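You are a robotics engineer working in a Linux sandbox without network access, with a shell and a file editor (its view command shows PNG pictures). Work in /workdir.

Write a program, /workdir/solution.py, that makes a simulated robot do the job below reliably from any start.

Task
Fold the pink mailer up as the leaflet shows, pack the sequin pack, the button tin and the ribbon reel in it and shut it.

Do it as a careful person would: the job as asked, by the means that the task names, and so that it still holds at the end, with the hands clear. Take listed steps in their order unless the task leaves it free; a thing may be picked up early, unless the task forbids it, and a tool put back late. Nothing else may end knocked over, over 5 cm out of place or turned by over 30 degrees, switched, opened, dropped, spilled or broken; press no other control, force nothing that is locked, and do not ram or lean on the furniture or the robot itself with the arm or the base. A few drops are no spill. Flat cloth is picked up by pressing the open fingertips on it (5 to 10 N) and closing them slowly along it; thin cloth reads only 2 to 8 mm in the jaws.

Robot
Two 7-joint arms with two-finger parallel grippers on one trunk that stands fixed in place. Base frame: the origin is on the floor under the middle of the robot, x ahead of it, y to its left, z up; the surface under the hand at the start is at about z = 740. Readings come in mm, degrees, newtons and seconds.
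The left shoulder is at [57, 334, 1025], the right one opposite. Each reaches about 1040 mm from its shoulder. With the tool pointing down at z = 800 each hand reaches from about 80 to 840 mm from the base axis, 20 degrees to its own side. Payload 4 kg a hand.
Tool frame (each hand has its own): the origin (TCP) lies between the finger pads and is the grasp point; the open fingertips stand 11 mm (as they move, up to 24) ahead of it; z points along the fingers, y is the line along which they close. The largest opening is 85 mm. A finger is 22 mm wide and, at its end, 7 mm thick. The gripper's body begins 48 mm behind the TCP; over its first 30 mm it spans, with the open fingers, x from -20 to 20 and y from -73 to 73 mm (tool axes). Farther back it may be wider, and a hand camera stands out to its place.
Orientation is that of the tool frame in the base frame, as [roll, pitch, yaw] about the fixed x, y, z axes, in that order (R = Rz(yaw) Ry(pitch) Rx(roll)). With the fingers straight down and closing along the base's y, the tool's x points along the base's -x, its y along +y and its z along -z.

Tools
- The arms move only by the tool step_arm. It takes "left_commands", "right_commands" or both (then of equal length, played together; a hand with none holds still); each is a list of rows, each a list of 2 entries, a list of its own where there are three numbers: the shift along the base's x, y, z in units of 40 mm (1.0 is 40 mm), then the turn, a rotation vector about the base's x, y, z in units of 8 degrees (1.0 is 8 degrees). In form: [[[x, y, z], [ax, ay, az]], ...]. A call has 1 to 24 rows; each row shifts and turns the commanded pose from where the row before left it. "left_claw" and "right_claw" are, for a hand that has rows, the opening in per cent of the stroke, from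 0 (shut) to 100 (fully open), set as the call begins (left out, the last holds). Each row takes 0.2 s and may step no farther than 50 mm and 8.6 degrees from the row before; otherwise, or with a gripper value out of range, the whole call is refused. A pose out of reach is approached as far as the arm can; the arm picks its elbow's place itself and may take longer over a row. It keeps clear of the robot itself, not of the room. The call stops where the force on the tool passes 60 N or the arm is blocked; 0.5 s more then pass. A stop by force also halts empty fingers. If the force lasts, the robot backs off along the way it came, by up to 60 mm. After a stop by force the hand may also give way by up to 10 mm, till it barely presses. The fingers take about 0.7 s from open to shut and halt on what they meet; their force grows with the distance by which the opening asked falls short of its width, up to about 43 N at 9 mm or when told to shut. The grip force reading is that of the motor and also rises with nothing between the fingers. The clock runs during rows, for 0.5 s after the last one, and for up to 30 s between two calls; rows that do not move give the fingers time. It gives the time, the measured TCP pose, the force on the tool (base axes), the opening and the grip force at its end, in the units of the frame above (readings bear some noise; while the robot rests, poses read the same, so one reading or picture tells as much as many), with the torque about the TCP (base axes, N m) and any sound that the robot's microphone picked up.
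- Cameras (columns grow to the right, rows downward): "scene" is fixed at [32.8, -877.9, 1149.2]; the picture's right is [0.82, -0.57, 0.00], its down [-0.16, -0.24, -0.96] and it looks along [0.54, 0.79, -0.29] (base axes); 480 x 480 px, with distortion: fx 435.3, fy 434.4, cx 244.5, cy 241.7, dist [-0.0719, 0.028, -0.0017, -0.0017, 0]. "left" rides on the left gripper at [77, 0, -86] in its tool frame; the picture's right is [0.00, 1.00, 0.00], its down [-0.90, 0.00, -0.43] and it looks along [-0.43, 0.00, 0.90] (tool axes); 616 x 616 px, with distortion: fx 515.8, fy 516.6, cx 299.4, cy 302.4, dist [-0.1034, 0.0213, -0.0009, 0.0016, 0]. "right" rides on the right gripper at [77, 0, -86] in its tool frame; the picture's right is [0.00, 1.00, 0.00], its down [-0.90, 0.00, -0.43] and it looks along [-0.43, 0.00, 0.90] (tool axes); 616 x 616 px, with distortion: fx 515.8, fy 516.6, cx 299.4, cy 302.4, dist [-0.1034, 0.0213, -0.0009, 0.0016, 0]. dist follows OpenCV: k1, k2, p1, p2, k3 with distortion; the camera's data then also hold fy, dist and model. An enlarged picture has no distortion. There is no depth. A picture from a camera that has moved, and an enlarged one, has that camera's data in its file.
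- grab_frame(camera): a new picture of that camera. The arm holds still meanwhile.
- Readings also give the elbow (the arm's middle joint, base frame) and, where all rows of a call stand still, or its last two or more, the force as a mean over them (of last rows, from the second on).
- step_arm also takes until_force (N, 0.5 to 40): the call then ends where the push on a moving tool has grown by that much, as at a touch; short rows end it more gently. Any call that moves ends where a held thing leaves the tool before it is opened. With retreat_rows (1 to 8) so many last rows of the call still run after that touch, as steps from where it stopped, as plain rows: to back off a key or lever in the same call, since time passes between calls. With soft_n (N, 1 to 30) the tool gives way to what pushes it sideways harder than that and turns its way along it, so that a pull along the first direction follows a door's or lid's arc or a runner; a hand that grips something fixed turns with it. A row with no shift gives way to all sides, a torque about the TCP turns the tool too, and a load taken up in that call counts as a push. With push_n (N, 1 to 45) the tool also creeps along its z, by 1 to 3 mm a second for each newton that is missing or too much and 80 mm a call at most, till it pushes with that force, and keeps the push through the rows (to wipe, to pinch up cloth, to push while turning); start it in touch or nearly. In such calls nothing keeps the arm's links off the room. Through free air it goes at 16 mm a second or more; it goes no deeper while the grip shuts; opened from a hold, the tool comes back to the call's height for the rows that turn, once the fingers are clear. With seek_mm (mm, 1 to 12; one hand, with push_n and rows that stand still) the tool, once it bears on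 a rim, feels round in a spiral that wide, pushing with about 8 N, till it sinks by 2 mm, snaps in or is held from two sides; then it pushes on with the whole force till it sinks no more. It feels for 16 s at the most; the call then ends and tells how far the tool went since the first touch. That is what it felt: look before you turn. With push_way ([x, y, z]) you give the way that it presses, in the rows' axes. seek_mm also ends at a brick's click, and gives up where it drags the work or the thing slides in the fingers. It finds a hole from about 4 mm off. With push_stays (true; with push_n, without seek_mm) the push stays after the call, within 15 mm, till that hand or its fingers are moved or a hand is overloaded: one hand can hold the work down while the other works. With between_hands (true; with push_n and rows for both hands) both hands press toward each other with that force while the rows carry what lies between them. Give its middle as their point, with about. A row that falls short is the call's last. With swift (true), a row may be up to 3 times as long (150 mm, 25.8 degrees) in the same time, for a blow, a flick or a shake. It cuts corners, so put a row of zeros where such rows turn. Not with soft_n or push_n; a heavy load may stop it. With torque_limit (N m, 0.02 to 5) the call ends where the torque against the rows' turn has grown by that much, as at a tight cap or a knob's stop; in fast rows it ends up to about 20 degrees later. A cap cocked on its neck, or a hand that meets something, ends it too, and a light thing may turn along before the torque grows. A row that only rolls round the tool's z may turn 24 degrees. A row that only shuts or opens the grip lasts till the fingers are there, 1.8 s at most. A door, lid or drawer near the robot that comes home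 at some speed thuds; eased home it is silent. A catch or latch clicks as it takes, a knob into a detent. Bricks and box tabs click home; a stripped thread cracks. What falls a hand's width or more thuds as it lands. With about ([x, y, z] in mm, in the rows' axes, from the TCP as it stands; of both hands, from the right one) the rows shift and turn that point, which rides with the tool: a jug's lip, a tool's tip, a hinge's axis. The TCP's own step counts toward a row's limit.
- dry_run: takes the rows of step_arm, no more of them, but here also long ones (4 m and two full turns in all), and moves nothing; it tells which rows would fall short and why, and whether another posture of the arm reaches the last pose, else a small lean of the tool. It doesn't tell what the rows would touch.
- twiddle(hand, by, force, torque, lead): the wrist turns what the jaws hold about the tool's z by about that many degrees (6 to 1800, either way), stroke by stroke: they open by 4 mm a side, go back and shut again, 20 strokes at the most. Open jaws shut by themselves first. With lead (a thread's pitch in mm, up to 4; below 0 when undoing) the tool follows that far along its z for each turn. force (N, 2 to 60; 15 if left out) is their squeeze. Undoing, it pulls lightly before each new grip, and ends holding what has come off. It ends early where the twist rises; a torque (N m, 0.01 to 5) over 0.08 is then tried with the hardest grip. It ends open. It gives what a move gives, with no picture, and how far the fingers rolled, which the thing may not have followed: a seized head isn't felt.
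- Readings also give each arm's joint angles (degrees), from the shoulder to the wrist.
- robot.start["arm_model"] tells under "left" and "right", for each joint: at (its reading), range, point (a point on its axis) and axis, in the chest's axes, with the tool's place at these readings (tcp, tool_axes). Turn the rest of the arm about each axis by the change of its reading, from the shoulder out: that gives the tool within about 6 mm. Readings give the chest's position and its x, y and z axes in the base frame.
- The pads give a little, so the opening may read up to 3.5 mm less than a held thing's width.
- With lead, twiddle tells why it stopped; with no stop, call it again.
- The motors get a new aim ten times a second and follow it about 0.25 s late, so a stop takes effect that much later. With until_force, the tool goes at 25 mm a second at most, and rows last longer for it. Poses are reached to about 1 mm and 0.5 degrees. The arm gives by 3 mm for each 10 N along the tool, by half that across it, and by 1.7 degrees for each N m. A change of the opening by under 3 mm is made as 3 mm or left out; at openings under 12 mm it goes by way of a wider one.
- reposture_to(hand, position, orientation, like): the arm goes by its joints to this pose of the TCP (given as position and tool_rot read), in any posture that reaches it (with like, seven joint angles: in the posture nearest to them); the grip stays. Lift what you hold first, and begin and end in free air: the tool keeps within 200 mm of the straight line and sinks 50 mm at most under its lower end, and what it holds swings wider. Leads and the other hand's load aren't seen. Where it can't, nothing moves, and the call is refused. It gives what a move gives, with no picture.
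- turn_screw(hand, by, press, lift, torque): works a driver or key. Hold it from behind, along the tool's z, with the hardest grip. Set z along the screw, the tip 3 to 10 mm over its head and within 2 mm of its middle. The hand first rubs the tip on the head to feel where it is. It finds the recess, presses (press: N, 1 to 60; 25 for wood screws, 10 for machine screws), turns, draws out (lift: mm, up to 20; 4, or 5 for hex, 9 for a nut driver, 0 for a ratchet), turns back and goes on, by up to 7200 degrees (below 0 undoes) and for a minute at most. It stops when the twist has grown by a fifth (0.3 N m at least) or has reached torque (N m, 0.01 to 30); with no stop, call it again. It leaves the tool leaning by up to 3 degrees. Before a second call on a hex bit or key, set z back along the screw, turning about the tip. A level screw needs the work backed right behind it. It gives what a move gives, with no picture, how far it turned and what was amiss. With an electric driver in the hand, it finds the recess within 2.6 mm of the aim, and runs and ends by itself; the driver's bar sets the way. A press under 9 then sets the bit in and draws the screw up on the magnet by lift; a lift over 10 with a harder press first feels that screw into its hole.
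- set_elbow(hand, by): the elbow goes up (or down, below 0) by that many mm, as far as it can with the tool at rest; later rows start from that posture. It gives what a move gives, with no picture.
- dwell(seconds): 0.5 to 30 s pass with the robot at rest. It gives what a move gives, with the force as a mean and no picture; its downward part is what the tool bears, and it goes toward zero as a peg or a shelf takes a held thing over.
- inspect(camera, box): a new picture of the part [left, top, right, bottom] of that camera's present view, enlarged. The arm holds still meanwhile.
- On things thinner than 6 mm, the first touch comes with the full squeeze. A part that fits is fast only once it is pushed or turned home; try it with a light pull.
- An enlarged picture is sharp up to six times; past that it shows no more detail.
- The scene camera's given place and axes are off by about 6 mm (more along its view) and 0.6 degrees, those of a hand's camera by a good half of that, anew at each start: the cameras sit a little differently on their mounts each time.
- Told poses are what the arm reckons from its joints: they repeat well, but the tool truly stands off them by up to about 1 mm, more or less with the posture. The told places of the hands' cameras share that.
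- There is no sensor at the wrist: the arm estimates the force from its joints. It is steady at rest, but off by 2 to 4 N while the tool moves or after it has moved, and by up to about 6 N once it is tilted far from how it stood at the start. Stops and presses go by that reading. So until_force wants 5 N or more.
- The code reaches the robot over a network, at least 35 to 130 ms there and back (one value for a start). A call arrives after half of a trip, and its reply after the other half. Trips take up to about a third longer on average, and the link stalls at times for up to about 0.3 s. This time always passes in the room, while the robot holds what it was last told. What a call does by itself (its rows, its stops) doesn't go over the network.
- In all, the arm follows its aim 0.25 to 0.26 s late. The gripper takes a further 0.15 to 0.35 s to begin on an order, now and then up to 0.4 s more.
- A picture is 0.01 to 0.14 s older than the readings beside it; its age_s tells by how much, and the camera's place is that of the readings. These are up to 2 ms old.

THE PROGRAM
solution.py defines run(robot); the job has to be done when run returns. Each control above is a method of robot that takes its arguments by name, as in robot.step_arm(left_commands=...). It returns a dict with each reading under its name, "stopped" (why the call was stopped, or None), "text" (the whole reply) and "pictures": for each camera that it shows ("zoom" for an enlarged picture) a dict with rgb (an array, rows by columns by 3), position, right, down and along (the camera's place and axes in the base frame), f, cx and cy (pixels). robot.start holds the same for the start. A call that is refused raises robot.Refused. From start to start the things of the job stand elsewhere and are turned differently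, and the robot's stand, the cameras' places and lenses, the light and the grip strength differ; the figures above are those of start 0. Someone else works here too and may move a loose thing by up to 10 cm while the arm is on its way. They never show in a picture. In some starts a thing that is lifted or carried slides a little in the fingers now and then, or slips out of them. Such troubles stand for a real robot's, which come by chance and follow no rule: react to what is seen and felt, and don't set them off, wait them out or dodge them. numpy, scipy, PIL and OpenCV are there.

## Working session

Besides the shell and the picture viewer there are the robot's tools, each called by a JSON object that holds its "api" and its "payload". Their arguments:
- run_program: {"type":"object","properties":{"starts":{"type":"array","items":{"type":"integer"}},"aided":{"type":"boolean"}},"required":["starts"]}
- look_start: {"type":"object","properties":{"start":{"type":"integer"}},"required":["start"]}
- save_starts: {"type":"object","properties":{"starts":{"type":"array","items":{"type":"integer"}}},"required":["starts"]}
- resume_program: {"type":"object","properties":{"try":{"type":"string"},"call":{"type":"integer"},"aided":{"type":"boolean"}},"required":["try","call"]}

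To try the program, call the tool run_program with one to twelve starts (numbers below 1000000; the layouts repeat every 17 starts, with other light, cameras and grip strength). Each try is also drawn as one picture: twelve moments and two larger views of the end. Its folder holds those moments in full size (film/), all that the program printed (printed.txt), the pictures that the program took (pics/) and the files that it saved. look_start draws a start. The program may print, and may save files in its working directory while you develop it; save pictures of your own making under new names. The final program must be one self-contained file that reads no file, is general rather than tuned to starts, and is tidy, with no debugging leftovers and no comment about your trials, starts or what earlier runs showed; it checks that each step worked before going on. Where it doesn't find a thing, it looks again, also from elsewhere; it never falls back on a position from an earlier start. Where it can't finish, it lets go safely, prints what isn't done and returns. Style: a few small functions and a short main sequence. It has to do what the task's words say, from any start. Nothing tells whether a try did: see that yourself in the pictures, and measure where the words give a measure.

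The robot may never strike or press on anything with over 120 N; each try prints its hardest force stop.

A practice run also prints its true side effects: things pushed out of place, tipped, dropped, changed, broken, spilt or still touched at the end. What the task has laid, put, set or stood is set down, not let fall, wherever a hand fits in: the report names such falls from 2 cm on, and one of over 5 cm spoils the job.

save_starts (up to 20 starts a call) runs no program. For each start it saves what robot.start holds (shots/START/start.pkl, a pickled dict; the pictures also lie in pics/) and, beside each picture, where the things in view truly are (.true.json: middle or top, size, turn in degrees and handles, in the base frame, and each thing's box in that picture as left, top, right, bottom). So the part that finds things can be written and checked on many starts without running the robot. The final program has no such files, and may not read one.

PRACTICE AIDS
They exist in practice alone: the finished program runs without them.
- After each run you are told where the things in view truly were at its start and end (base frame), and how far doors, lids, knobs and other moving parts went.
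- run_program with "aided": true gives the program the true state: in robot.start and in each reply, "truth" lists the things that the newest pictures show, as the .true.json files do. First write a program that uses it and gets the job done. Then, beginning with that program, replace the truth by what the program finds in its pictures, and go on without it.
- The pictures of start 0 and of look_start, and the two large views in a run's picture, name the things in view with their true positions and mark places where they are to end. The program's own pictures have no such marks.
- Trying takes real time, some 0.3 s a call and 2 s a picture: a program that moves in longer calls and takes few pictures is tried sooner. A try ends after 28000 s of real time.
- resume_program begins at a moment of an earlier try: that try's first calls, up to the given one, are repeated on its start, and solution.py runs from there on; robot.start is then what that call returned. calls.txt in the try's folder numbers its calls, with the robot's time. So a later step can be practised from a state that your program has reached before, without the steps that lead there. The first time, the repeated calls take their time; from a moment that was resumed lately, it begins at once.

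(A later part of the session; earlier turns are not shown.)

{"api": "run_program", "payload": {"starts": [82,83,84,85,86,87,88,89,90,91,92,93], "aided": false}}

```text
start 82: the program ran to its end; ended at 752 s after 426 calls; force stops 0; side effects: none; picture: runs/063_start82/film.png
truly, at the start (base frame, mm): pink mailer middle [470.0, 36.0, 741.0], turned -60.0 degrees; sequin pack middle [474.0, 312.0, 748.0], turned 57.0 degrees; pink mailer inside top [473.0, 38.0, 743.0], turned -60.0 degrees; button tin middle [443.0, -291.0, 748.0], turned 111.0 degrees; ribbon reel middle [395.0, -147.0, 748.0], turned -130.0 degrees; pink mailer right inner wall middle [570.0, -136.0, 741.0], turned to 0.0 degrees (shut 90.0, open 0.0); pink mailer right wall top middle [553.0, -106.0, 741.0], turned to 0.0 degrees (shut 90.0, open 0.0); pink mailer right front ear middle [454.0, -113.0, 741.0], turned to -0.0 degrees (shut 90.0, open 0.0); pink mailer right outer wall middle [535.0, -76.0, 741.0], turned to -0.0 degrees (shut 90.0, open 0.0); pink mailer left wall top middle [387.0, 179.0, 741.0], turned to 0.0 degrees (shut 90.0, open 0.0); pink mailer left inner wall middle [370.0, 208.0, 741.0], turned to 0.0 degrees (shut 90.0, open 0.0); pink mailer right back ear middle [608.0, -23.0, 741.0], turned to 0.0 degrees (shut 90.0, open 0.0); pink mailer left outer wall middle [404.0, 149.0, 741.0], turned to -0.0 degrees (shut 90.0, open 0.0); leaflet middle [787.0, -247.0, 873.0], turned -98.0 degrees; pink mailer left back ear middle [486.0, 186.0, 741.0], turned to 0.0 degrees (shut 90.0, open 0.0); pink mailer front wall middle [392.0, -9.0, 741.0], turned to 0.0 degrees (shut 90.0, open 0.0)
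truly, at the end (base frame, mm): pink mailer right wall top middle [475.0, 22.0, 804.0], turned to 92.8 degrees (shut 90.0, open 0.0); pink mailer left wall top middle [467.0, 212.0, 804.0], turned to 93.0 degrees (shut 90.0, open 0.0); pink mailer right outer wall middle [475.0, 18.0, 773.0], turned to 89.6 degrees (shut 90.0, open 0.0); pink mailer right lid wing middle [475.0, 29.0, 779.0], turned to 89.0 degrees (shut 90.0, open 0.0); pink mailer left outer wall middle [467.0, 215.0, 773.0], turned to 89.6 degrees (shut 90.0, open 0.0); pink mailer right inner wall middle [475.0, 25.0, 773.0], turned to 86.5 degrees (shut 90.0, open 0.0); pink mailer left lid wing middle [468.0, 204.0, 779.0], turned to 89.0 degrees (shut 90.0, open 0.0); pink mailer left inner wall middle [468.0, 208.0, 773.0], turned to 86.4 degrees (shut 90.0, open 0.0); pink mailer lid middle [471.0, 117.0, 802.0], turned to 91.1 degrees (shut 90.0, open 0.0); pink mailer front wall middle [412.0, 114.0, 773.0], turned to 89.2 degrees (shut 90.0, open 0.0); pink mailer tuck flap middle [415.0, 115.0, 772.0], turned to 88.5 degrees (shut 90.0, open 0.0); pink mailer back wall middle [529.0, 119.0, 773.0], turned to 91.1 degrees (shut 90.0, open 0.0); leaflet middle [787.0, -247.0, 873.0], turned -98.0 degrees
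truly, parts that move: pink mailer right inner wall turns from 90 (shut) to 0 (open) degrees: 0 at the start, 0 to 110 on the way, 86.5 at the end; pink mailer right wall top turns from 90 (shut) to 0 (open) degrees: 0 at the start, -0.4 to 98.6 on the way, 92.8 at the end; pink mailer right front ear turns from 90 (shut) to 0 (open) degrees: -0 at the start, -25.7 to 142.2 on the way, 89.5 at the end; pink mailer right outer wall turns from 90 (shut) to 0 (open) degrees: -0 at the start, -0.2 to 90.5 on the way, 89.6 at the end; pink mailer left wall top turns from 90 (shut) to 0 (open) degrees: 0 at the start, -0.3 to 98.7 on the way, 93 at the end; pink mailer left inner wall turns from 90 (shut) to 0 (open) degrees: 0 at the start, 0 to 110.4 on the way, 86.4 at the end; pink mailer right back ear turns from 90 (shut) to 0 (open) degrees: 0 at the start, -16.5 to 138.8 on the way, 89.5 at the end; pink mailer left outer wall turns from 90 (shut) to 0 (open) degrees: -0 at the start, -0 to 90.5 on the way, 89.6 at the end
The mailer is folded, packed and shut.

start 83: the program ran to its end; ended at 751 s after 418 calls; force stops 0; side effects: none; picture: runs/063_start83/film.png
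truly, at the start (base frame, mm): pink mailer middle [530.0, -3.0, 741.0], turned -94.0 degrees; sequin pack middle [460.0, 423.0, 748.0], turned 19.0 degrees; pink mailer inside top [534.0, -4.0, 743.0], turned -94.0 degrees; button tin middle [371.0, -319.0, 748.0], turned 6.0 degrees; ribbon reel middle [487.0, -328.0, 748.0], turned 5.0 degrees; pink mailer left wall top middle [542.0, 161.0, 741.0], turned to 0.0 degrees (shut 90.0, open 0.0); pink mailer left outer wall middle [539.0, 126.0, 741.0], turned to -0.0 degrees (shut 90.0, open 0.0); pink mailer left inner wall middle [544.0, 195.0, 741.0], turned to 0.0 degrees (shut 90.0, open 0.0); pink mailer left front ear middle [450.0, 124.0, 741.0], turned to -0.0 degrees (shut 90.0, open 0.0); pink mailer right inner wall middle [516.0, -202.0, 741.0], turned to 0.0 degrees (shut 90.0, open 0.0); pink mailer left back ear middle [627.0, 111.0, 741.0], turned to 0.0 degrees (shut 90.0, open 0.0); leaflet middle [761.0, -392.0, 873.0], turned -91.0 degrees; pink mailer right wall top middle [518.0, -168.0, 741.0], turned to 0.0 degrees (shut 90.0, open 0.0); pink mailer right outer wall middle [521.0, -133.0, 741.0], turned to -0.0 degrees (shut 90.0, open 0.0); pink mailer right back ear middle [610.0, -130.0, 741.0], turned to 0.0 degrees (shut 90.0, open 0.0); pink mailer front wall middle [440.0, 3.0, 741.0], turned to 0.0 degrees (shut 90.0, open 0.0)
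truly, at the end (base frame, mm): pink mailer right wall top middle [460.0, 29.0, 805.0], turned to 89.7 degrees (shut 90.0, open 0.0); pink mailer left wall top middle [482.0, 218.0, 804.0], turned to 92.9 degrees (shut 90.0, open 0.0); pink mailer right outer wall middle [460.0, 25.0, 773.0], turned to 89.6 degrees (shut 90.0, open 0.0); pink mailer right lid wing middle [462.0, 36.0, 779.0], turned to 89.1 degrees (shut 90.0, open 0.0); pink mailer right inner wall middle [461.0, 32.0, 774.0], turned to 89.7 degrees (shut 90.0, open 0.0); pink mailer left outer wall middle [483.0, 221.0, 773.0], turned to 89.6 degrees (shut 90.0, open 0.0); pink mailer left lid wing middle [482.0, 210.0, 779.0], turned to 89.3 degrees (shut 90.0, open 0.0); pink mailer right front ear middle [428.0, 33.0, 772.0], turned to 89.5 degrees (shut 90.0, open 0.0); pink mailer left inner wall middle [482.0, 214.0, 773.0], turned to 86.4 degrees (shut 90.0, open 0.0); pink mailer lid middle [472.0, 123.0, 802.0], turned to 91.1 degrees (shut 90.0, open 0.0); pink mailer back wall middle [529.0, 117.0, 773.0], turned to 91.1 degrees (shut 90.0, open 0.0); pink mailer front wall middle [412.0, 130.0, 773.0], turned to 89.2 degrees (shut 90.0, open 0.0); pink mailer tuck flap middle [415.0, 130.0, 772.0], turned to 88.5 degrees (shut 90.0, open 0.0); leaflet middle [761.0, -392.0, 873.0], turned -91.0 degrees
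truly, parts that move: pink mailer left wall top turns from 90 (shut) to 0 (open) degrees: 0 at the start, -0.4 to 98.9 on the way, 92.9 at the end; pink mailer left outer wall turns from 90 (shut) to 0 (open) degrees: -0 at the start, -0 to 90.5 on the way, 89.6 at the end; pink mailer left inner wall turns from 90 (shut) to 0 (open) degrees: 0 at the start, 0 to 108.2 on the way, 86.4 at the end; pink mailer left front ear turns from 90 (shut) to 0 (open) degrees: -0 at the start, -25.7 to 140.4 on the way, 89.5 at the end; pink mailer right inner wall turns from 90 (shut) to 0 (open) degrees: 0 at the start, 0 to 110.3 on the way, 89.7 at the end; pink mailer left back ear turns from 90 (shut) to 0 (open) degrees: 0 at the start, -16.2 to 138.7 on the way, 89.5 at the end; pink mailer right wall top turns from 90 (shut) to 0 (open) degrees: 0 at the start, -0.3 to 94.2 on the way, 89.7 at the end; pink mailer right outer wall turns from 90 (shut) to 0 (open) degrees: -0 at the start, -0.2 to 90.4 on the way, 89.6 at the end
The mailer is folded, packed and shut.

start 84: the program ran to its end; ended at 747 s after 417 calls; force stops 0; side effects: none; picture: runs/063_start84/film.png
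truly, at the start (base frame, mm): pink mailer middle [511.0, 93.0, 741.0], turned -108.0 degrees; sequin pack middle [467.0, 370.0, 748.0], turned 110.0 degrees; pink mailer inside top [515.0, 91.0, 743.0], turned -108.0 degrees; button tin middle [361.0, -182.0, 748.0], turned -154.0 degrees; ribbon reel middle [467.0, -316.0, 748.0], turned -16.0 degrees; pink mailer left inner wall middle [574.0, 282.0, 741.0], turned to 0.0 degrees (shut 90.0, open 0.0); pink mailer left wall top middle [564.0, 249.0, 741.0], turned to 0.0 degrees (shut 90.0, open 0.0); pink mailer left front ear middle [465.0, 236.0, 741.0], turned to -0.0 degrees (shut 90.0, open 0.0); pink mailer left outer wall middle [553.0, 216.0, 741.0], turned to -0.0 degrees (shut 90.0, open 0.0); pink mailer right inner wall middle [449.0, -96.0, 741.0], turned to 0.0 degrees (shut 90.0, open 0.0); pink mailer right wall top middle [459.0, -64.0, 741.0], turned to 0.0 degrees (shut 90.0, open 0.0); pink mailer right back ear middle [558.0, -51.0, 741.0], turned to 0.0 degrees (shut 90.0, open 0.0); pink mailer right outer wall middle [470.0, -31.0, 741.0], turned to -0.0 degrees (shut 90.0, open 0.0); leaflet middle [747.0, -305.0, 873.0], turned -100.0 degrees; pink mailer left back ear middle [634.0, 179.0, 741.0], turned to 0.0 degrees (shut 90.0, open 0.0); pink mailer right lid wing middle [648.0, -69.0, 741.0], turned to 0.0 degrees (shut 90.0, open 0.0)
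truly, at the end (base frame, mm): pink mailer right wall top middle [475.0, 28.0, 804.0], turned to 92.0 degrees (shut 90.0, open 0.0); pink mailer left wall top middle [480.0, 218.0, 804.0], turned to 93.5 degrees (shut 90.0, open 0.0); pink mailer right outer wall middle [475.0, 25.0, 773.0], turned to 89.6 degrees (shut 90.0, open 0.0); pink mailer right lid wing middle [476.0, 36.0, 779.0], turned to 89.0 degrees (shut 90.0, open 0.0); pink mailer left outer wall middle [480.0, 222.0, 773.0], turned to 89.6 degrees (shut 90.0, open 0.0); pink mailer left lid wing middle [481.0, 211.0, 779.0], turned to 88.6 degrees (shut 90.0, open 0.0); pink mailer right inner wall middle [475.0, 32.0, 773.0], turned to 87.3 degrees (shut 90.0, open 0.0); pink mailer right front ear middle [442.0, 29.0, 772.0], turned to 89.5 degrees (shut 90.0, open 0.0); pink mailer left inner wall middle [480.0, 215.0, 773.0], turned to 86.3 degrees (shut 90.0, open 0.0); pink mailer lid middle [478.0, 123.0, 802.0], turned to 91.1 degrees (shut 90.0, open 0.0); pink mailer front wall middle [418.0, 125.0, 773.0], turned to 89.2 degrees (shut 90.0, open 0.0); pink mailer tuck flap middle [421.0, 125.0, 772.0], turned to 88.5 degrees (shut 90.0, open 0.0); pink mailer back wall middle [536.0, 122.0, 773.0], turned to 91.1 degrees (shut 90.0, open 0.0); leaflet middle [747.0, -305.0, 873.0], turned -100.0 degrees
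truly, parts that move: pink mailer left inner wall turns from 90 (shut) to 0 (open) degrees: 0 at the start, 0 to 103.3 on the way, 86.3 at the end; pink mailer left wall top turns from 90 (shut) to 0 (open) degrees: 0 at the start, 0 to 99.1 on the way, 93.5 at the end; pink mailer left front ear turns from 90 (shut) to 0 (open) degrees: -0 at the start, -22.9 to 141.7 on the way, 89.5 at the end; pink mailer left outer wall turns from 90 (shut) to 0 (open) degrees: -0 at the start, -0 to 90.4 on the way, 89.6 at the end; pink mailer right inner wall turns from 90 (shut) to 0 (open) degrees: 0 at the start, 0 to 103.4 on the way, 87.3 at the end; pink mailer right wall top turns from 90 (shut) to 0 (open) degrees: 0 at the start, -0.2 to 97.9 on the way, 92 at the end; pink mailer right back ear turns from 90 (shut) to 0 (open) degrees: 0 at the start, -13.6 to 138.5 on the way, 89.5 at the end; pink mailer right outer wall turns from 90 (shut) to 0 (open) degrees: -0 at the start, -0.2 to 90.4 on the way, 89.6 at the end
The mailer is folded, packed and shut.

start 85: the program ran to its end; ended at 760 s after 422 calls; force stops 0; side effects: none; picture: runs/063_start85/film.png
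truly, at the start (base frame, mm): pink mailer middle [502.0, 138.0, 741.0], turned -97.0 degrees; sequin pack middle [353.0, 313.0, 748.0], turned 96.0 degrees; pink mailer inside top [506.0, 138.0, 743.0], turned -97.0 degrees; button tin middle [445.0, -260.0, 748.0], turned -128.0 degrees; ribbon reel middle [389.0, -141.0, 748.0], turned -46.0 degrees; pink mailer right inner wall middle [478.0, -59.0, 741.0], turned to 0.0 degrees (shut 90.0, open 0.0); pink mailer left outer wall middle [518.0, 267.0, 741.0], turned to -0.0 degrees (shut 90.0, open 0.0); pink mailer right wall top middle [482.0, -25.0, 741.0], turned to 0.0 degrees (shut 90.0, open 0.0); pink mailer left front ear middle [428.0, 269.0, 741.0], turned to -0.0 degrees (shut 90.0, open 0.0); pink mailer left wall top middle [522.0, 302.0, 741.0], turned to 0.0 degrees (shut 90.0, open 0.0); pink mailer left inner wall middle [526.0, 336.0, 741.0], turned to 0.0 degrees (shut 90.0, open 0.0); pink mailer front wall middle [413.0, 149.0, 741.0], turned to 0.0 degrees (shut 90.0, open 0.0); pink mailer left back ear middle [605.0, 248.0, 741.0], turned to 0.0 degrees (shut 90.0, open 0.0); pink mailer right outer wall middle [487.0, 9.0, 741.0], turned to -0.0 degrees (shut 90.0, open 0.0); pink mailer right front ear middle [399.0, 29.0, 741.0], turned to -0.0 degrees (shut 90.0, open 0.0); pink mailer back wall middle [592.0, 127.0, 741.0], turned to -0.0 degrees (shut 90.0, open 0.0)
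truly, at the end (base frame, mm): pink mailer right wall top middle [485.0, 66.0, 805.0], turned to 90.4 degrees (shut 90.0, open 0.0); pink mailer left wall top middle [480.0, 257.0, 804.0], turned to 93.9 degrees (shut 90.0, open 0.0); pink mailer right outer wall middle [485.0, 63.0, 773.0], turned to 89.6 degrees (shut 90.0, open 0.0); pink mailer right lid wing middle [485.0, 74.0, 779.0], turned to 89.0 degrees (shut 90.0, open 0.0); pink mailer left outer wall middle [480.0, 260.0, 773.0], turned to 89.6 degrees (shut 90.0, open 0.0); pink mailer right inner wall middle [484.0, 70.0, 773.0], turned to 88.9 degrees (shut 90.0, open 0.0); pink mailer left lid wing middle [481.0, 249.0, 779.0], turned to 88.2 degrees (shut 90.0, open 0.0); pink mailer left inner wall middle [480.0, 253.0, 773.0], turned to 86.3 degrees (shut 90.0, open 0.0); pink mailer left front ear middle [447.0, 256.0, 772.0], turned to 89.5 degrees (shut 90.0, open 0.0); pink mailer lid middle [483.0, 161.0, 802.0], turned to 91.1 degrees (shut 90.0, open 0.0); pink mailer front wall middle [423.0, 160.0, 773.0], turned to 89.2 degrees (shut 90.0, open 0.0); pink mailer tuck flap middle [426.0, 160.0, 772.0], turned to 88.5 degrees (shut 90.0, open 0.0); pink mailer back wall middle [541.0, 163.0, 773.0], turned to 91.1 degrees (shut 90.0, open 0.0); leaflet middle [679.0, -352.0, 873.0], turned -82.0 degrees
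truly, parts that move: pink mailer right inner wall turns from 90 (shut) to 0 (open) degrees: 0 at the start, 0 to 111.3 on the way, 88.9 at the end; pink mailer left outer wall turns from 90 (shut) to 0 (open) degrees: -0 at the start, -0 to 90.5 on the way, 89.6 at the end; pink mailer right wall top turns from 90 (shut) to 0 (open) degrees: 0 at the start, -0.5 to 97.9 on the way, 90.4 at the end; pink mailer left front ear turns from 90 (shut) to 0 (open) degrees: -0 at the start, -21.6 to 142.4 on the way, 89.5 at the end; pink mailer left wall top turns from 90 (shut) to 0 (open) degrees: 0 at the start, -0.2 to 99.2 on the way, 93.9 at the end; pink mailer left inner wall turns from 90 (shut) to 0 (open) degrees: 0 at the start, 0 to 105.3 on the way, 86.3 at the end; pink mailer front wall turns from 90 (shut) to 0 (open) degrees: 0 at the start, 0 to 144.2 on the way, 89.2 at the end; pink mailer left back ear turns from 90 (shut) to 0 (open) degrees: 0 at the start, -15.9 to 138.7 on the way, 89.5 at the end
The mailer is folded, packed and shut.

start 86: the program ran to its end; ended at 737 s after 415 calls; force stops 0; side effects: none; picture: runs/063_start86/film.png
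truly, at the start (base frame, mm): pink mailer middle [551.0, 77.0, 741.0], turned 165.0 degrees; sequin pack middle [450.0, 492.0, 748.0], turned -110.0 degrees; pink mailer inside top [550.0, 73.0, 743.0], turned 165.0 degrees; button tin middle [433.0, -359.0, 748.0], turned -130.0 degrees; ribbon reel middle [392.0, -248.0, 748.0], turned 143.0 degrees; pink mailer right front ear middle [456.0, 194.0, 741.0], turned to -0.0 degrees (shut 90.0, open 0.0); pink mailer front wall middle [574.0, 164.0, 741.0], turned to 0.0 degrees (shut 90.0, open 0.0); pink mailer right outer wall middle [425.0, 110.0, 741.0], turned to -0.0 degrees (shut 90.0, open 0.0); pink mailer right wall top middle [391.0, 119.0, 741.0], turned to 0.0 degrees (shut 90.0, open 0.0); pink mailer right inner wall middle [358.0, 128.0, 741.0], turned to 0.0 degrees (shut 90.0, open 0.0); pink mailer tuck flap middle [483.0, -179.0, 741.0], turned to -0.0 degrees (shut 90.0, open 0.0); pink mailer right lid wing middle [398.0, -69.0, 741.0], turned to 0.0 degrees (shut 90.0, open 0.0); pink mailer lid middle [505.0, -96.0, 741.0], turned to -0.0 degrees (shut 90.0, open 0.0); pink mailer back wall middle [528.0, -10.0, 741.0], turned to -0.0 degrees (shut 90.0, open 0.0); pink mailer left lid wing middle [612.0, -125.0, 741.0], turned to 0.0 degrees (shut 90.0, open 0.0); pink mailer right back ear middle [411.0, 22.0, 741.0], turned to 0.0 degrees (shut 90.0, open 0.0)
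truly, at the end (base frame, mm): pink mailer right wall top middle [473.0, 35.0, 804.0], turned to 90.9 degrees (shut 90.0, open 0.0); pink mailer left wall top middle [473.0, 225.0, 804.0], turned to 93.0 degrees (shut 90.0, open 0.0); pink mailer right outer wall middle [473.0, 32.0, 773.0], turned to 89.6 degrees (shut 90.0, open 0.0); pink mailer right lid wing middle [474.0, 43.0, 779.0], turned to 89.0 degrees (shut 90.0, open 0.0); pink mailer right inner wall middle [473.0, 39.0, 773.0], turned to 88.5 degrees (shut 90.0, open 0.0); pink mailer left outer wall middle [473.0, 229.0, 773.0], turned to 89.6 degrees (shut 90.0, open 0.0); pink mailer left lid wing middle [474.0, 218.0, 779.0], turned to 89.0 degrees (shut 90.0, open 0.0); pink mailer left front ear middle [440.0, 225.0, 772.0], turned to 89.5 degrees (shut 90.0, open 0.0); pink mailer left inner wall middle [473.0, 222.0, 773.0], turned to 86.4 degrees (shut 90.0, open 0.0); pink mailer lid middle [474.0, 130.0, 802.0], turned to 91.1 degrees (shut 90.0, open 0.0); pink mailer front wall middle [414.0, 130.0, 773.0], turned to 89.3 degrees (shut 90.0, open 0.0); pink mailer tuck flap middle [417.0, 130.0, 772.0], turned to 88.4 degrees (shut 90.0, open 0.0); pink mailer back wall middle [532.0, 130.0, 773.0], turned to 91.1 degrees (shut 90.0, open 0.0); leaflet middle [770.0, -274.0, 873.0], turned -93.0 degrees
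truly, parts that move: pink mailer right front ear turns from 90 (shut) to 0 (open) degrees: -0 at the start, -22.3 to 141.6 on the way, 89.5 at the end; pink mailer front wall turns from 90 (shut) to 0 (open) degrees: 0 at the start, 0 to 144.5 on the way, 89.3 at the end; pink mailer right outer wall turns from 90 (shut) to 0 (open) degrees: -0 at the start, -0.2 to 90.4 on the way, 89.6 at the end; pink mailer right wall top turns from 90 (shut) to 0 (open) degrees: 0 at the start, -0.1 to 97.3 on the way, 90.9 at the end; pink mailer right inner wall turns from 90 (shut) to 0 (open) degrees: 0 at the start, 0 to 110.3 on the way, 88.5 at the end; pink mailer tuck flap turns from 90 (shut) to 0 (open) degrees: -0 at the start, -0 to 119.1 on the way, 88.4 at the end; pink mailer right lid wing turns from 90 (shut) to 0 (open) degrees: 0 at the start, 0 to 152.1 on the way, 89 at the end; pink mailer lid turns from 90 (shut) to 0 (open) degrees: -0 at the start, -3.1 to 91.2 on the way, 91.1 at the end
The mailer is folded, packed and shut.

start 87: the program ran to its end; ended at 732 s after 413 calls; force stops 0; side effects: none; picture: runs/063_start87/film.png
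truly, at the start (base frame, mm): pink mailer middle [493.0, 138.0, 741.0], turned -61.0 degrees; sequin pack middle [626.0, 483.0, 748.0], turned -155.0 degrees; pink mailer inside top [496.0, 140.0, 743.0], turned -61.0 degrees; button tin middle [616.0, -294.0, 748.0], turned 105.0 degrees; ribbon reel middle [567.0, -201.0, 748.0], turned 65.0 degrees; pink mailer left back ear middle [512.0, 287.0, 741.0], turned to 0.0 degrees (shut 90.0, open 0.0); pink mailer left outer wall middle [430.0, 252.0, 741.0], turned to -0.0 degrees (shut 90.0, open 0.0); pink mailer left wall top middle [413.0, 283.0, 741.0], turned to 0.0 degrees (shut 90.0, open 0.0); pink mailer left inner wall middle [397.0, 313.0, 741.0], turned to 0.0 degrees (shut 90.0, open 0.0); pink mailer back wall middle [572.0, 182.0, 741.0], turned to -0.0 degrees (shut 90.0, open 0.0); pink mailer left front ear middle [356.0, 202.0, 741.0], turned to -0.0 degrees (shut 90.0, open 0.0); pink mailer left lid wing middle [597.0, 322.0, 741.0], turned to 0.0 degrees (shut 90.0, open 0.0); pink mailer lid middle [650.0, 225.0, 741.0], turned to -0.0 degrees (shut 90.0, open 0.0); pink mailer front wall middle [413.0, 95.0, 741.0], turned to 0.0 degrees (shut 90.0, open 0.0); pink mailer right front ear middle [473.0, -11.0, 741.0], turned to -0.0 degrees (shut 90.0, open 0.0); pink mailer right back ear middle [629.0, 75.0, 741.0], turned to 0.0 degrees (shut 90.0, open 0.0)
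truly, at the end (base frame, mm): pink mailer right wall top middle [453.0, 75.0, 805.0], turned to 89.6 degrees (shut 90.0, open 0.0); pink mailer left wall top middle [469.0, 265.0, 804.0], turned to 93.2 degrees (shut 90.0, open 0.0); pink mailer right outer wall middle [453.0, 72.0, 773.0], turned to 89.6 degrees (shut 90.0, open 0.0); pink mailer right lid wing middle [455.0, 83.0, 779.0], turned to 89.1 degrees (shut 90.0, open 0.0); pink mailer right inner wall middle [454.0, 79.0, 774.0], turned to 89.8 degrees (shut 90.0, open 0.0); pink mailer left outer wall middle [470.0, 268.0, 773.0], turned to 89.6 degrees (shut 90.0, open 0.0); pink mailer right front ear middle [420.0, 78.0, 772.0], turned to 89.5 degrees (shut 90.0, open 0.0); pink mailer left lid wing middle [469.0, 257.0, 779.0], turned to 89.0 degrees (shut 90.0, open 0.0); pink mailer left inner wall middle [469.0, 261.0, 773.0], turned to 86.1 degrees (shut 90.0, open 0.0); pink mailer lid middle [462.0, 170.0, 802.0], turned to 91.1 degrees (shut 90.0, open 0.0); pink mailer back wall middle [520.0, 165.0, 773.0], turned to 91.1 degrees (shut 90.0, open 0.0); pink mailer tuck flap middle [405.0, 175.0, 772.0], turned to 88.5 degrees (shut 90.0, open 0.0); pink mailer front wall middle [402.0, 175.0, 773.0], turned to 89.2 degrees (shut 90.0, open 0.0)
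truly, parts that move: pink mailer left back ear turns from 90 (shut) to 0 (open) degrees: 0 at the start, -12.9 to 140 on the way, 89.5 at the end; pink mailer left outer wall turns from 90 (shut) to 0 (open) degrees: -0 at the start, -0 to 90.5 on the way, 89.6 at the end; pink mailer left wall top turns from 90 (shut) to 0 (open) degrees: 0 at the start, 0 to 99 on the way, 93.2 at the end; pink mailer left inner wall turns from 90 (shut) to 0 (open) degrees: 0 at the start, 0 to 105.6 on the way, 86.1 at the end; pink mailer back wall turns from 90 (shut) to 0 (open) degrees: -0 at the start, -0 to 91.8 on the way, 91.1 at the end; pink mailer left front ear turns from 90 (shut) to 0 (open) degrees: -0 at the start, -24.1 to 141.7 on the way, 89.5 at the end; pink mailer left lid wing turns from 90 (shut) to 0 (open) degrees: 0 at the start, -11.4 to 153.8 on the way, 89 at the end; pink mailer lid turns from 90 (shut) to 0 (open) degrees: -0 at the start, -3.8 to 91.1 on the way, 91.1 at the end
The mailer is folded, packed and shut.

start 88: the program ran to its end; ended at 776 s after 436 calls; force stops 0; side effects: none; picture: runs/063_start88/film.png
truly, at the start (base frame, mm): pink mailer middle [386.0, 39.0, 741.0], turned -50.0 degrees; sequin pack middle [411.0, 376.0, 748.0], turned -15.0 degrees; pink mailer inside top [389.0, 41.0, 743.0], turned -50.0 degrees; button tin middle [488.0, -383.0, 748.0], turned -92.0 degrees; ribbon reel middle [326.0, -193.0, 748.0], turned 113.0 degrees; leaflet middle [715.0, -311.0, 873.0], turned -92.0 degrees; pink mailer left lid wing middle [452.0, 239.0, 741.0], turned to 0.0 degrees (shut 90.0, open 0.0); pink mailer right inner wall middle [515.0, -113.0, 741.0], turned to 0.0 degrees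 (shut 90.0, open 0.0); pink mailer lid middle [523.0, 155.0, 741.0], turned to -0.0 degrees (shut 90.0, open 0.0); pink mailer right front ear middle [397.0, -111.0, 741.0], turned to -0.0 degrees (shut 90.0, open 0.0); pink mailer tuck flap middle [588.0, 210.0, 741.0], turned to -0.0 degrees (shut 90.0, open 0.0); pink mailer right wall top middle [493.0, -87.0, 741.0], turned to 0.0 degrees (shut 90.0, open 0.0); pink mailer left back ear middle [376.0, 189.0, 741.0], turned to 0.0 degrees (shut 90.0, open 0.0); pink mailer back wall middle [455.0, 97.0, 741.0], turned to -0.0 degrees (shut 90.0, open 0.0); pink mailer right outer wall middle [470.0, -60.0, 741.0], turned to -0.0 degrees (shut 90.0, open 0.0); pink mailer right lid wing middle [595.0, 71.0, 741.0], turned to 0.0 degrees (shut 90.0, open 0.0)
truly, at the end (base frame, mm): pink mailer middle [468.0, 121.0, 741.0], turned -87.0 degrees; pink mailer right wall top middle [474.0, 26.0, 804.0], turned to 92.4 degrees (shut 90.0, open 0.0); pink mailer left wall top middle [463.0, 216.0, 804.0], turned to 92.9 degrees (shut 90.0, open 0.0); pink mailer right outer wall middle [474.0, 23.0, 773.0], turned to 89.6 degrees (shut 90.0, open 0.0); pink mailer right lid wing middle [474.0, 34.0, 779.0], turned to 89.0 degrees (shut 90.0, open 0.0); pink mailer right inner wall middle [473.0, 30.0, 773.0], turned to 87.0 degrees (shut 90.0, open 0.0); pink mailer left outer wall middle [463.0, 219.0, 773.0], turned to 89.6 degrees (shut 90.0, open 0.0); pink mailer left lid wing middle [464.0, 208.0, 779.0], turned to 89.7 degrees (shut 90.0, open 0.0); pink mailer left inner wall middle [463.0, 212.0, 773.0], turned to 86.4 degrees (shut 90.0, open 0.0); pink mailer left front ear middle [430.0, 214.0, 772.0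], turned to 89.5 degrees (shut 90.0, open 0.0); pink mailer lid middle [469.0, 121.0, 802.0], turned to 91.3 degrees (shut 90.0, open 0.0); pink mailer front wall middle [409.0, 118.0, 773.0], turned to 89.3 degrees (shut 90.0, open 0.0); pink mailer tuck flap middle [412.0, 118.0, 772.0], turned to 88.3 degrees (shut 90.0, open 0.0); pink mailer back wall middle [527.0, 124.0, 773.0], turned to 91.0 degrees (shut 90.0, open 0.0); leaflet middle [715.0, -311.0, 873.0], turned -92.0 degrees
truly, parts that move: pink mailer left lid wing turns from 90 (shut) to 0 (open) degrees: 0 at the start, -11.6 to 153.9 on the way, 89.7 at the end; pink mailer right inner wall turns from 90 (shut) to 0 (open) degrees: 0 at the start, 0 to 102.9 on the way, 87 at the end; pink mailer lid turns from 90 (shut) to 0 (open) degrees: -0 at the start, -3.2 to 91.4 on the way, 91.3 at the end; pink mailer right front ear turns from 90 (shut) to 0 (open) degrees: -0 at the start, -24.4 to 142.1 on the way, 89.5 at the end; pink mailer tuck flap turns from 90 (shut) to 0 (open) degrees: -0 at the start, -0 to 121 on the way, 88.3 at the end; pink mailer right wall top turns from 90 (shut) to 0 (open) degrees: 0 at the start, -0.3 to 98.7 on the way, 92.4 at the end; pink mailer left back ear turns from 90 (shut) to 0 (open) degrees: 0 at the start, -15.8 to 137 on the way, 89.5 at the end; pink mailer back wall turns from 90 (shut) to 0 (open) degrees: -0 at the start, -0 to 91.2 on the way, 91 at the end
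The mailer is folded, packed and shut.

start 89: the program ran to its end; ended at 802 s after 462 calls; force stops 0; side effects: none; picture: runs/063_start89/film.png
truly, at the start (base frame, mm): pink mailer middle [565.0, -21.0, 741.0], turned -78.0 degrees; sequin pack middle [630.0, 325.0, 748.0], turned 54.0 degrees; pink mailer inside top [569.0, -20.0, 743.0], turned -78.0 degrees; button tin middle [616.0, -397.0, 748.0], turned -35.0 degrees; ribbon reel middle [716.0, -214.0, 748.0], turned 41.0 degrees; pink mailer left wall top middle [531.0, 140.0, 741.0], turned to 0.0 degrees (shut 90.0, open 0.0); pink mailer left outer wall middle [538.0, 106.0, 741.0], turned to -0.0 degrees (shut 90.0, open 0.0); pink mailer left inner wall middle [523.0, 174.0, 741.0], turned to 0.0 degrees (shut 90.0, open 0.0); pink mailer left front ear middle [452.0, 79.0, 741.0], turned to -0.0 degrees (shut 90.0, open 0.0); pink mailer left back ear middle [627.0, 116.0, 741.0], turned to 0.0 degrees (shut 90.0, open 0.0); pink mailer front wall middle [476.0, -40.0, 741.0], turned to 0.0 degrees (shut 90.0, open 0.0); pink mailer back wall middle [653.0, -2.0, 741.0], turned to -0.0 degrees (shut 90.0, open 0.0); pink mailer left lid wing middle [718.0, 124.0, 741.0], turned to 0.0 degrees (shut 90.0, open 0.0); pink mailer lid middle [740.0, 16.0, 741.0], turned to -0.0 degrees (shut 90.0, open 0.0); pink mailer right front ear middle [503.0, -158.0, 741.0], turned to -0.0 degrees (shut 90.0, open 0.0); pink mailer right inner wall middle [606.0, -216.0, 741.0], turned to 0.0 degrees (shut 90.0, open 0.0)
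truly, at the end (base frame, mm): pink mailer middle [540.0, 68.0, 741.0], turned -88.0 degrees; pink mailer right wall top middle [543.0, -27.0, 805.0], turned to 90.4 degrees (shut 90.0, open 0.0); pink mailer left wall top middle [537.0, 163.0, 804.0], turned to 92.9 degrees (shut 90.0, open 0.0); pink mailer right outer wall middle [543.0, -30.0, 773.0], turned to 89.6 degrees (shut 90.0, open 0.0); pink mailer left outer wall middle [537.0, 167.0, 773.0], turned to 89.6 degrees (shut 90.0, open 0.0); pink mailer right lid wing middle [543.0, -19.0, 779.0], turned to 89.0 degrees (shut 90.0, open 0.0); pink mailer right front ear middle [509.0, -28.0, 772.0], turned to 89.5 degrees (shut 90.0, open 0.0); pink mailer left lid wing middle [538.0, 156.0, 779.0], turned to 89.0 degrees (shut 90.0, open 0.0); pink mailer right inner wall middle [542.0, -23.0, 773.0], turned to 88.9 degrees (shut 90.0, open 0.0); pink mailer left inner wall middle [537.0, 160.0, 773.0], turned to 86.4 degrees (shut 90.0, open 0.0); pink mailer lid middle [540.0, 68.0, 802.0], turned to 91.2 degrees (shut 90.0, open 0.0); pink mailer front wall middle [480.0, 66.0, 773.0], turned to 89.3 degrees (shut 90.0, open 0.0); pink mailer tuck flap middle [483.0, 67.0, 772.0], turned to 88.4 degrees (shut 90.0, open 0.0); pink mailer back wall middle [598.0, 70.0, 773.0], turned to 91.1 degrees (shut 90.0, open 0.0); leaflet middle [876.0, -343.0, 873.0], turned -90.0 degrees
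truly, parts that move: pink mailer left wall top turns from 90 (shut) to 0 (open) degrees: 0 at the start, -0.4 to 98.5 on the way, 92.9 at the end; pink mailer left outer wall turns from 90 (shut) to 0 (open) degrees: -0 at the start, -0 to 90.5 on the way, 89.6 at the end; pink mailer left inner wall turns from 90 (shut) to 0 (open) degrees: 0 at the start, 0 to 107.6 on the way, 86.4 at the end; pink mailer left front ear turns from 90 (shut) to 0 (open) degrees: -0 at the start, -19.7 to 143.1 on the way, 89.5 at the end; pink mailer left back ear turns from 90 (shut) to 0 (open) degrees: 0 at the start, -17 to 137.1 on the way, 89.5 at the end; pink mailer front wall turns from 90 (shut) to 0 (open) degrees: 0 at the start, 0 to 143.5 on the way, 89.3 at the end; pink mailer back wall turns from 90 (shut) to 0 (open) degrees: -0 at the start, -0 to 91.1 on the way, 91.1 at the end; pink mailer left lid wing turns from 90 (shut) to 0 (open) degrees: 0 at the start, -12 to 152.1 on the way, 89 at the end
The mailer is folded, packed and shut.

start 90: the program ran to its end; ended at 776 s after 426 calls; force stops 0; side effects: none; picture: runs/063_start90/film.png
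truly, at the start (base frame, mm): pink mailer middle [478.0, -63.0, 741.0], turned -44.0 degrees; sequin pack middle [541.0, 281.0, 748.0], turned -155.0 degrees; pink mailer inside top [481.0, -60.0, 743.0], turned -44.0 degrees; button tin middle [423.0, -355.0, 748.0], turned -60.0 degrees; ribbon reel middle [384.0, -262.0, 748.0], turned 114.0 degrees; pink mailer left lid wing middle [524.0, 143.0, 741.0], turned to 0.0 degrees (shut 90.0, open 0.0); pink mailer left back ear middle [453.0, 85.0, 741.0], turned to 0.0 degrees (shut 90.0, open 0.0); pink mailer lid middle [603.0, 66.0, 741.0], turned to -0.0 degrees (shut 90.0, open 0.0); pink mailer back wall middle [541.0, 2.0, 741.0], turned to -0.0 degrees (shut 90.0, open 0.0); pink mailer tuck flap middle [662.0, 127.0, 741.0], turned to -0.0 degrees (shut 90.0, open 0.0); pink mailer left outer wall middle [385.0, 27.0, 741.0], turned to -0.0 degrees (shut 90.0, open 0.0); pink mailer left wall top middle [359.0, 52.0, 741.0], turned to 0.0 degrees (shut 90.0, open 0.0); pink mailer right lid wing middle [683.0, -10.0, 741.0], turned to 0.0 degrees (shut 90.0, open 0.0); pink mailer left inner wall middle [335.0, 75.0, 741.0], turned to 0.0 degrees (shut 90.0, open 0.0); pink mailer right back ear middle [627.0, -83.0, 741.0], turned to 0.0 degrees (shut 90.0, open 0.0); pink mailer right front ear middle [503.0, -211.0, 741.0], turned to -0.0 degrees (shut 90.0, open 0.0)
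truly, at the end (base frame, mm): pink mailer right wall top middle [476.0, 25.0, 805.0], turned to 89.6 degrees (shut 90.0, open 0.0); pink mailer left wall top middle [467.0, 215.0, 804.0], turned to 93.4 degrees (shut 90.0, open 0.0); pink mailer right outer wall middle [476.0, 21.0, 773.0], turned to 89.6 degrees (shut 90.0, open 0.0); pink mailer right lid wing middle [476.0, 32.0, 779.0], turned to 89.0 degrees (shut 90.0, open 0.0); pink mailer right front ear middle [443.0, 23.0, 772.0], turned to 89.5 degrees (shut 90.0, open 0.0); pink mailer right inner wall middle [475.0, 28.0, 774.0], turned to 89.7 degrees (shut 90.0, open 0.0); pink mailer left outer wall middle [466.0, 218.0, 773.0], turned to 89.6 degrees (shut 90.0, open 0.0); pink mailer left lid wing middle [468.0, 207.0, 779.0], turned to 88.6 degrees (shut 90.0, open 0.0); pink mailer left inner wall middle [467.0, 211.0, 773.0], turned to 86.3 degrees (shut 90.0, open 0.0); pink mailer lid middle [471.0, 120.0, 802.0], turned to 91.2 degrees (shut 90.0, open 0.0); pink mailer front wall middle [412.0, 117.0, 773.0], turned to 89.3 degrees (shut 90.0, open 0.0); pink mailer tuck flap middle [415.0, 117.0, 772.0], turned to 88.4 degrees (shut 90.0, open 0.0); pink mailer back wall middle [529.0, 122.0, 773.0], turned to 91.1 degrees (shut 90.0, open 0.0)
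truly, parts that move: pink mailer left lid wing turns from 90 (shut) to 0 (open) degrees: 0 at the start, -11.3 to 155 on the way, 88.6 at the end; pink mailer left back ear turns from 90 (shut) to 0 (open) degrees: 0 at the start, -15 to 137.9 on the way, 89.5 at the end; pink mailer lid turns from 90 (shut) to 0 (open) degrees: -0 at the start, -3.3 to 91.2 on the way, 91.2 at the end; pink mailer back wall turns from 90 (shut) to 0 (open) degrees: -0 at the start, -0 to 91.1 on the way, 91.1 at the end; pink mailer tuck flap turns from 90 (shut) to 0 (open) degrees: -0 at the start, -0.6 to 116.7 on the way, 88.4 at the end; pink mailer left outer wall turns from 90 (shut) to 0 (open) degrees: -0 at the start, -0 to 90.5 on the way, 89.6 at the end; pink mailer left wall top turns from 90 (shut) to 0 (open) degrees: 0 at the start, -0.4 to 99.3 on the way, 93.4 at the end; pink mailer right lid wing turns from 90 (shut) to 0 (open) degrees: 0 at the start, 0 to 149.2 on the way, 89 at the end
The mailer is folded, packed and shut.

start 91: the program ran to its end; ended at 738 s after 418 calls; force stops 0; side effects: none; picture: runs/063_start91/film.png
truly, at the start (base frame, mm): pink mailer middle [458.0, 122.0, 741.0], turned -114.0 degrees; sequin pack middle [465.0, 469.0, 748.0], turned 137.0 degrees; pink mailer inside top [462.0, 120.0, 743.0], turned -114.0 degrees; button tin middle [476.0, -306.0, 748.0], turned -144.0 degrees; ribbon reel middle [294.0, -208.0, 748.0], turned 9.0 degrees; pink mailer left inner wall middle [538.0, 304.0, 741.0], turned to 0.0 degrees (shut 90.0, open 0.0); pink mailer left wall top middle [524.0, 273.0, 741.0], turned to 0.0 degrees (shut 90.0, open 0.0); pink mailer left outer wall middle [510.0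, 241.0, 741.0], turned to -0.0 degrees (shut 90.0, open 0.0); pink mailer left front ear middle [425.0, 269.0, 741.0], turned to -0.0 degrees (shut 90.0, open 0.0); pink mailer right lid wing middle [579.0, -51.0, 741.0], turned to 0.0 degrees (shut 90.0, open 0.0); pink mailer left back ear middle [588.0, 197.0, 741.0], turned to 0.0 degrees (shut 90.0, open 0.0); pink mailer right back ear middle [491.0, -25.0, 741.0], turned to 0.0 degrees (shut 90.0, open 0.0); leaflet middle [682.0, -322.0, 873.0], turned -91.0 degrees; pink mailer right inner wall middle [378.0, -61.0, 741.0], turned to 0.0 degrees (shut 90.0, open 0.0); pink mailer right wall top middle [392.0, -29.0, 741.0], turned to 0.0 degrees (shut 90.0, open 0.0); pink mailer right outer wall middle [406.0, 3.0, 741.0], turned to -0.0 degrees (shut 90.0, open 0.0)
truly, at the end (base frame, mm): pink mailer right wall top middle [484.0, 71.0, 805.0], turned to 87.4 degrees (shut 90.0, open 0.0); pink mailer left wall top middle [483.0, 262.0, 804.0], turned to 93.1 degrees (shut 90.0, open 0.0); pink mailer right outer wall middle [484.0, 68.0, 773.0], turned to 89.6 degrees (shut 90.0, open 0.0); pink mailer right lid wing middle [484.0, 79.0, 779.0], turned to 89.1 degrees (shut 90.0, open 0.0); pink mailer left outer wall middle [483.0, 265.0, 773.0], turned to 89.6 degrees (shut 90.0, open 0.0); pink mailer left lid wing middle [484.0, 254.0, 779.0], turned to 89.0 degrees (shut 90.0, open 0.0); pink mailer right front ear middle [451.0, 71.0, 772.0], turned to 89.5 degrees (shut 90.0, open 0.0); pink mailer right inner wall middle [484.0, 75.0, 774.0], turned to 91.9 degrees (shut 90.0, open 0.0); pink mailer left front ear middle [450.0, 262.0, 772.0], turned to 89.5 degrees (shut 90.0, open 0.0);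 pink mailer left inner wall middle [483.0, 258.0, 773.0], turned to 86.3 degrees (shut 90.0, open 0.0); pink mailer lid middle [484.0, 167.0, 802.0], turned to 91.1 degrees (shut 90.0, open 0.0); pink mailer front wall middle [424.0, 166.0, 773.0], turned to 89.2 degrees (shut 90.0, open 0.0); pink mailer tuck flap middle [427.0, 166.0, 772.0], turned to 88.5 degrees (shut 90.0, open 0.0); pink mailer back wall middle [542.0, 167.0, 773.0], turned to 91.2 degrees (shut 90.0, open 0.0); leaflet middle [682.0, -322.0, 873.0], turned -91.0 degrees
truly, parts that move: pink mailer left inner wall turns from 90 (shut) to 0 (open) degrees: 0 at the start, 0 to 108.3 on the way, 86.3 at the end; pink mailer left wall top turns from 90 (shut) to 0 (open) degrees: 0 at the start, -0.4 to 98.5 on the way, 93.1 at the end; pink mailer left outer wall turns from 90 (shut) to 0 (open) degrees: -0 at the start, -0 to 90.5 on the way, 89.6 at the end; pink mailer left front ear turns from 90 (shut) to 0 (open) degrees: -0 at the start, -19.3 to 143.2 on the way, 89.5 at the end; pink mailer right lid wing turns from 90 (shut) to 0 (open) degrees: 0 at the start, 0 to 152.6 on the way, 89.1 at the end; pink mailer left back ear turns from 90 (shut) to 0 (open) degrees: 0 at the start, -14 to 138.6 on the way, 89.5 at the end; pink mailer right back ear turns from 90 (shut) to 0 (open) degrees: 0 at the start, -14 to 137.2 on the way, 89.5 at the end; pink mailer right inner wall turns from 90 (shut) to 0 (open) degrees: 0 at the start, 0 to 110 on the way, 91.9 at the end
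The mailer is folded, packed and shut.

start 92: the program ran to its end; ended at 787 s after 431 calls; force stops 0; side effects: none; picture: runs/063_start92/film.png
truly, at the start (base frame, mm): pink mailer middle [597.0, 58.0, 741.0], turned 128.0 degrees; sequin pack middle [521.0, 323.0, 748.0], turned 134.0 degrees; pink mailer inside top [594.0, 55.0, 743.0], turned 128.0 degrees; button tin middle [483.0, -467.0, 748.0], turned 8.0 degrees; ribbon reel middle [429.0, -342.0, 748.0], turned 82.0 degrees; pink mailer right back ear middle [452.0, 100.0, 741.0], turned to 0.0 degrees (shut 90.0, open 0.0); pink mailer right wall top middle [496.0, 189.0, 741.0], turned to 0.0 degrees (shut 90.0, open 0.0); pink mailer right inner wall middle [475.0, 216.0, 741.0], turned to 0.0 degrees (shut 90.0, open 0.0); pink mailer right outer wall middle [518.0, 161.0, 741.0], turned to -0.0 degrees (shut 90.0, open 0.0); pink mailer left lid wing middle [521.0, -139.0, 741.0], turned to 0.0 degrees (shut 90.0, open 0.0); pink mailer right lid wing middle [387.0, 36.0, 741.0], turned to 0.0 degrees (shut 90.0, open 0.0); pink mailer back wall middle [525.0, 3.0, 741.0], turned to -0.0 degrees (shut 90.0, open 0.0); pink mailer right front ear middle [594.0, 208.0, 741.0], turned to -0.0 degrees (shut 90.0, open 0.0); pink mailer tuck flap middle [387.0, -103.0, 741.0], turned to -0.0 degrees (shut 90.0, open 0.0); pink mailer left back ear middle [600.0, -92.0, 741.0], turned to 0.0 degrees (shut 90.0, open 0.0); pink mailer lid middle [455.0, -51.0, 741.0], turned to -0.0 degrees (shut 90.0, open 0.0)
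truly, at the end (base frame, mm): pink mailer middle [481.0, 113.0, 741.0], turned -89.0 degrees; pink mailer right wall top middle [482.0, 17.0, 804.0], turned to 92.8 degrees (shut 90.0, open 0.0); pink mailer left wall top middle [480.0, 208.0, 804.0], turned to 93.0 degrees (shut 90.0, open 0.0); pink mailer right outer wall middle [482.0, 14.0, 773.0], turned to 89.6 degrees (shut 90.0, open 0.0); pink mailer left outer wall middle [480.0, 211.0, 773.0], turned to 89.6 degrees (shut 90.0, open 0.0); pink mailer right lid wing middle [483.0, 25.0, 779.0], turned to 89.0 degrees (shut 90.0, open 0.0); pink mailer left lid wing middle [481.0, 200.0, 779.0], turned to 89.0 degrees (shut 90.0, open 0.0); pink mailer right inner wall middle [482.0, 21.0, 773.0], turned to 86.5 degrees (shut 90.0, open 0.0); pink mailer left front ear middle [447.0, 207.0, 772.0], turned to 89.5 degrees (shut 90.0, open 0.0); pink mailer left inner wall middle [480.0, 204.0, 773.0], turned to 86.3 degrees (shut 90.0, open 0.0); pink mailer lid middle [482.0, 113.0, 802.0], turned to 91.1 degrees (shut 90.0, open 0.0); pink mailer front wall middle [422.0, 112.0, 773.0], turned to 89.2 degrees (shut 90.0, open 0.0); pink mailer tuck flap middle [425.0, 112.0, 772.0], turned to 88.5 degrees (shut 90.0, open 0.0); pink mailer back wall middle [540.0, 113.0, 773.0], turned to 91.2 degrees (shut 90.0, open 0.0); leaflet middle [750.0, -406.0, 873.0], turned -98.0 degrees
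truly, parts that move: pink mailer right back ear turns from 90 (shut) to 0 (open) degrees: 0 at the start, -13.5 to 138.7 on the way, 89.5 at the end; pink mailer right wall top turns from 90 (shut) to 0 (open) degrees: 0 at the start, -0.3 to 94.1 on the way, 92.8 at the end; pink mailer right inner wall turns from 90 (shut) to 0 (open) degrees: 0 at the start, 0 to 110.2 on the way, 86.5 at the end; pink mailer right outer wall turns from 90 (shut) to 0 (open) degrees: -0 at the start, -0.2 to 90.5 on the way, 89.6 at the end; pink mailer left lid wing turns from 90 (shut) to 0 (open) degrees: 0 at the start, -11.7 to 151.8 on the way, 89 at the end; pink mailer right lid wing turns from 90 (shut) to 0 (open) degrees: 0 at the start, 0 to 149.7 on the way, 89 at the end; pink mailer back wall turns from 90 (shut) to 0 (open) degrees: -0 at the start, -0 to 91.3 on the way, 91.2 at the end; pink mailer right front ear turns from 90 (shut) to 0 (open) degrees: -0 at the start, -25.3 to 140.9 on the way, 89.5 at the end
The mailer is folded, packed and shut.

start 93: the program ran to its end; ended at 823 s after 448 calls; force stops 0; side effects: none; picture: runs/063_start93/film.png
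truly, at the start (base frame, mm): pink mailer middle [564.0, 41.0, 741.0], turned 11.0 degrees; sequin pack middle [321.0, 197.0, 748.0], turned 119.0 degrees; pink mailer inside top [563.0, 45.0, 743.0], turned 11.0 degrees; button tin middle [415.0, -100.0, 748.0], turned -73.0 degrees; ribbon reel middle [446.0, -438.0, 748.0], turned -155.0 degrees; pink mailer lid middle [530.0, 218.0, 741.0], turned to -0.0 degrees (shut 90.0, open 0.0); pink mailer left lid wing middle [421.0, 197.0, 741.0], turned to 0.0 degrees (shut 90.0, open 0.0); pink mailer back wall middle [547.0, 130.0, 741.0], turned to -0.0 degrees (shut 90.0, open 0.0); pink mailer tuck flap middle [514.0, 301.0, 741.0], turned to -0.0 degrees (shut 90.0, open 0.0); pink mailer left back ear middle [428.0, 106.0, 741.0], turned to 0.0 degrees (shut 90.0, open 0.0); pink mailer right lid wing middle [638.0, 239.0, 741.0], turned to 0.0 degrees (shut 90.0, open 0.0); pink mailer right back ear middle [666.0, 152.0, 741.0], turned to 0.0 degrees (shut 90.0, open 0.0); pink mailer left outer wall middle [436.0, 17.0, 741.0], turned to -0.0 degrees (shut 90.0, open 0.0); pink mailer left front ear middle [462.0, -69.0, 741.0], turned to -0.0 degrees (shut 90.0, open 0.0); leaflet middle [725.0, -395.0, 873.0], turned -92.0 degrees; pink mailer left wall top middle [402.0, 10.0, 741.0], turned to 0.0 degrees (shut 90.0, open 0.0)
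truly, at the end (base frame, mm): pink mailer middle [473.0, 125.0, 741.0], turned -90.0 degrees; pink mailer right wall top middle [473.0, 29.0, 804.0], turned to 90.5 degrees (shut 90.0, open 0.0); pink mailer left wall top middle [472.0, 220.0, 804.0], turned to 92.9 degrees (shut 90.0, open 0.0); pink mailer right outer wall middle [473.0, 26.0, 773.0], turned to 89.6 degrees (shut 90.0, open 0.0); pink mailer right lid wing middle [473.0, 37.0, 779.0], turned to 89.0 degrees (shut 90.0, open 0.0); pink mailer right inner wall middle [473.0, 33.0, 773.0], turned to 88.9 degrees (shut 90.0, open 0.0); pink mailer right front ear middle [440.0, 29.0, 772.0], turned to 89.5 degrees (shut 90.0, open 0.0); pink mailer left outer wall middle [472.0, 223.0, 773.0], turned to 89.6 degrees (shut 90.0, open 0.0); pink mailer left lid wing middle [473.0, 212.0, 779.0], turned to 89.1 degrees (shut 90.0, open 0.0); pink mailer left inner wall middle [472.0, 216.0, 773.0], turned to 86.4 degrees (shut 90.0, open 0.0); pink mailer left front ear middle [439.0, 220.0, 772.0], turned to 89.5 degrees (shut 90.0, open 0.0); pink mailer lid middle [473.0, 125.0, 802.0], turned to 91.1 degrees (shut 90.0, open 0.0); pink mailer front wall middle [413.0, 124.0, 773.0], turned to 89.2 degrees (shut 90.0, open 0.0); pink mailer tuck flap middle [416.0, 124.0, 772.0], turned to 88.5 degrees (shut 90.0, open 0.0); pink mailer back wall middle [531.0, 125.0, 773.0], turned to 91.2 degrees (shut 90.0, open 0.0); leaflet middle [725.0, -395.0, 873.0], turned -92.0 degrees
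truly, parts that move: pink mailer lid turns from 90 (shut) to 0 (open) degrees: -0 at the start, -2.9 to 91.1 on the way, 91.1 at the end; pink mailer left lid wing turns from 90 (shut) to 0 (open) degrees: 0 at the start, -11.6 to 152.6 on the way, 89.1 at the end; pink mailer back wall turns from 90 (shut) to 0 (open) degrees: -0 at the start, -0 to 92.3 on the way, 91.2 at the end; pink mailer tuck flap turns from 90 (shut) to 0 (open) degrees: -0 at the start, -0.3 to 121.3 on the way, 88.5 at the end; pink mailer left back ear turns from 90 (shut) to 0 (open) degrees: 0 at the start, -16.5 to 138.8 on the way, 89.5 at the end; pink mailer right lid wing turns from 90 (shut) to 0 (open) degrees: 0 at the start, 0 to 152.4 on the way, 89 at the end; pink mailer right back ear turns from 90 (shut) to 0 (open) degrees: 0 at the start, -16.5 to 143.6 on the way, 89.5 at the end; pink mailer left outer wall turns from 90 (shut) to 0 (open) degrees: -0 at the start, -0 to 90.5 on the way, 89.6 at the end
The mailer is folded, packed and shut.
```

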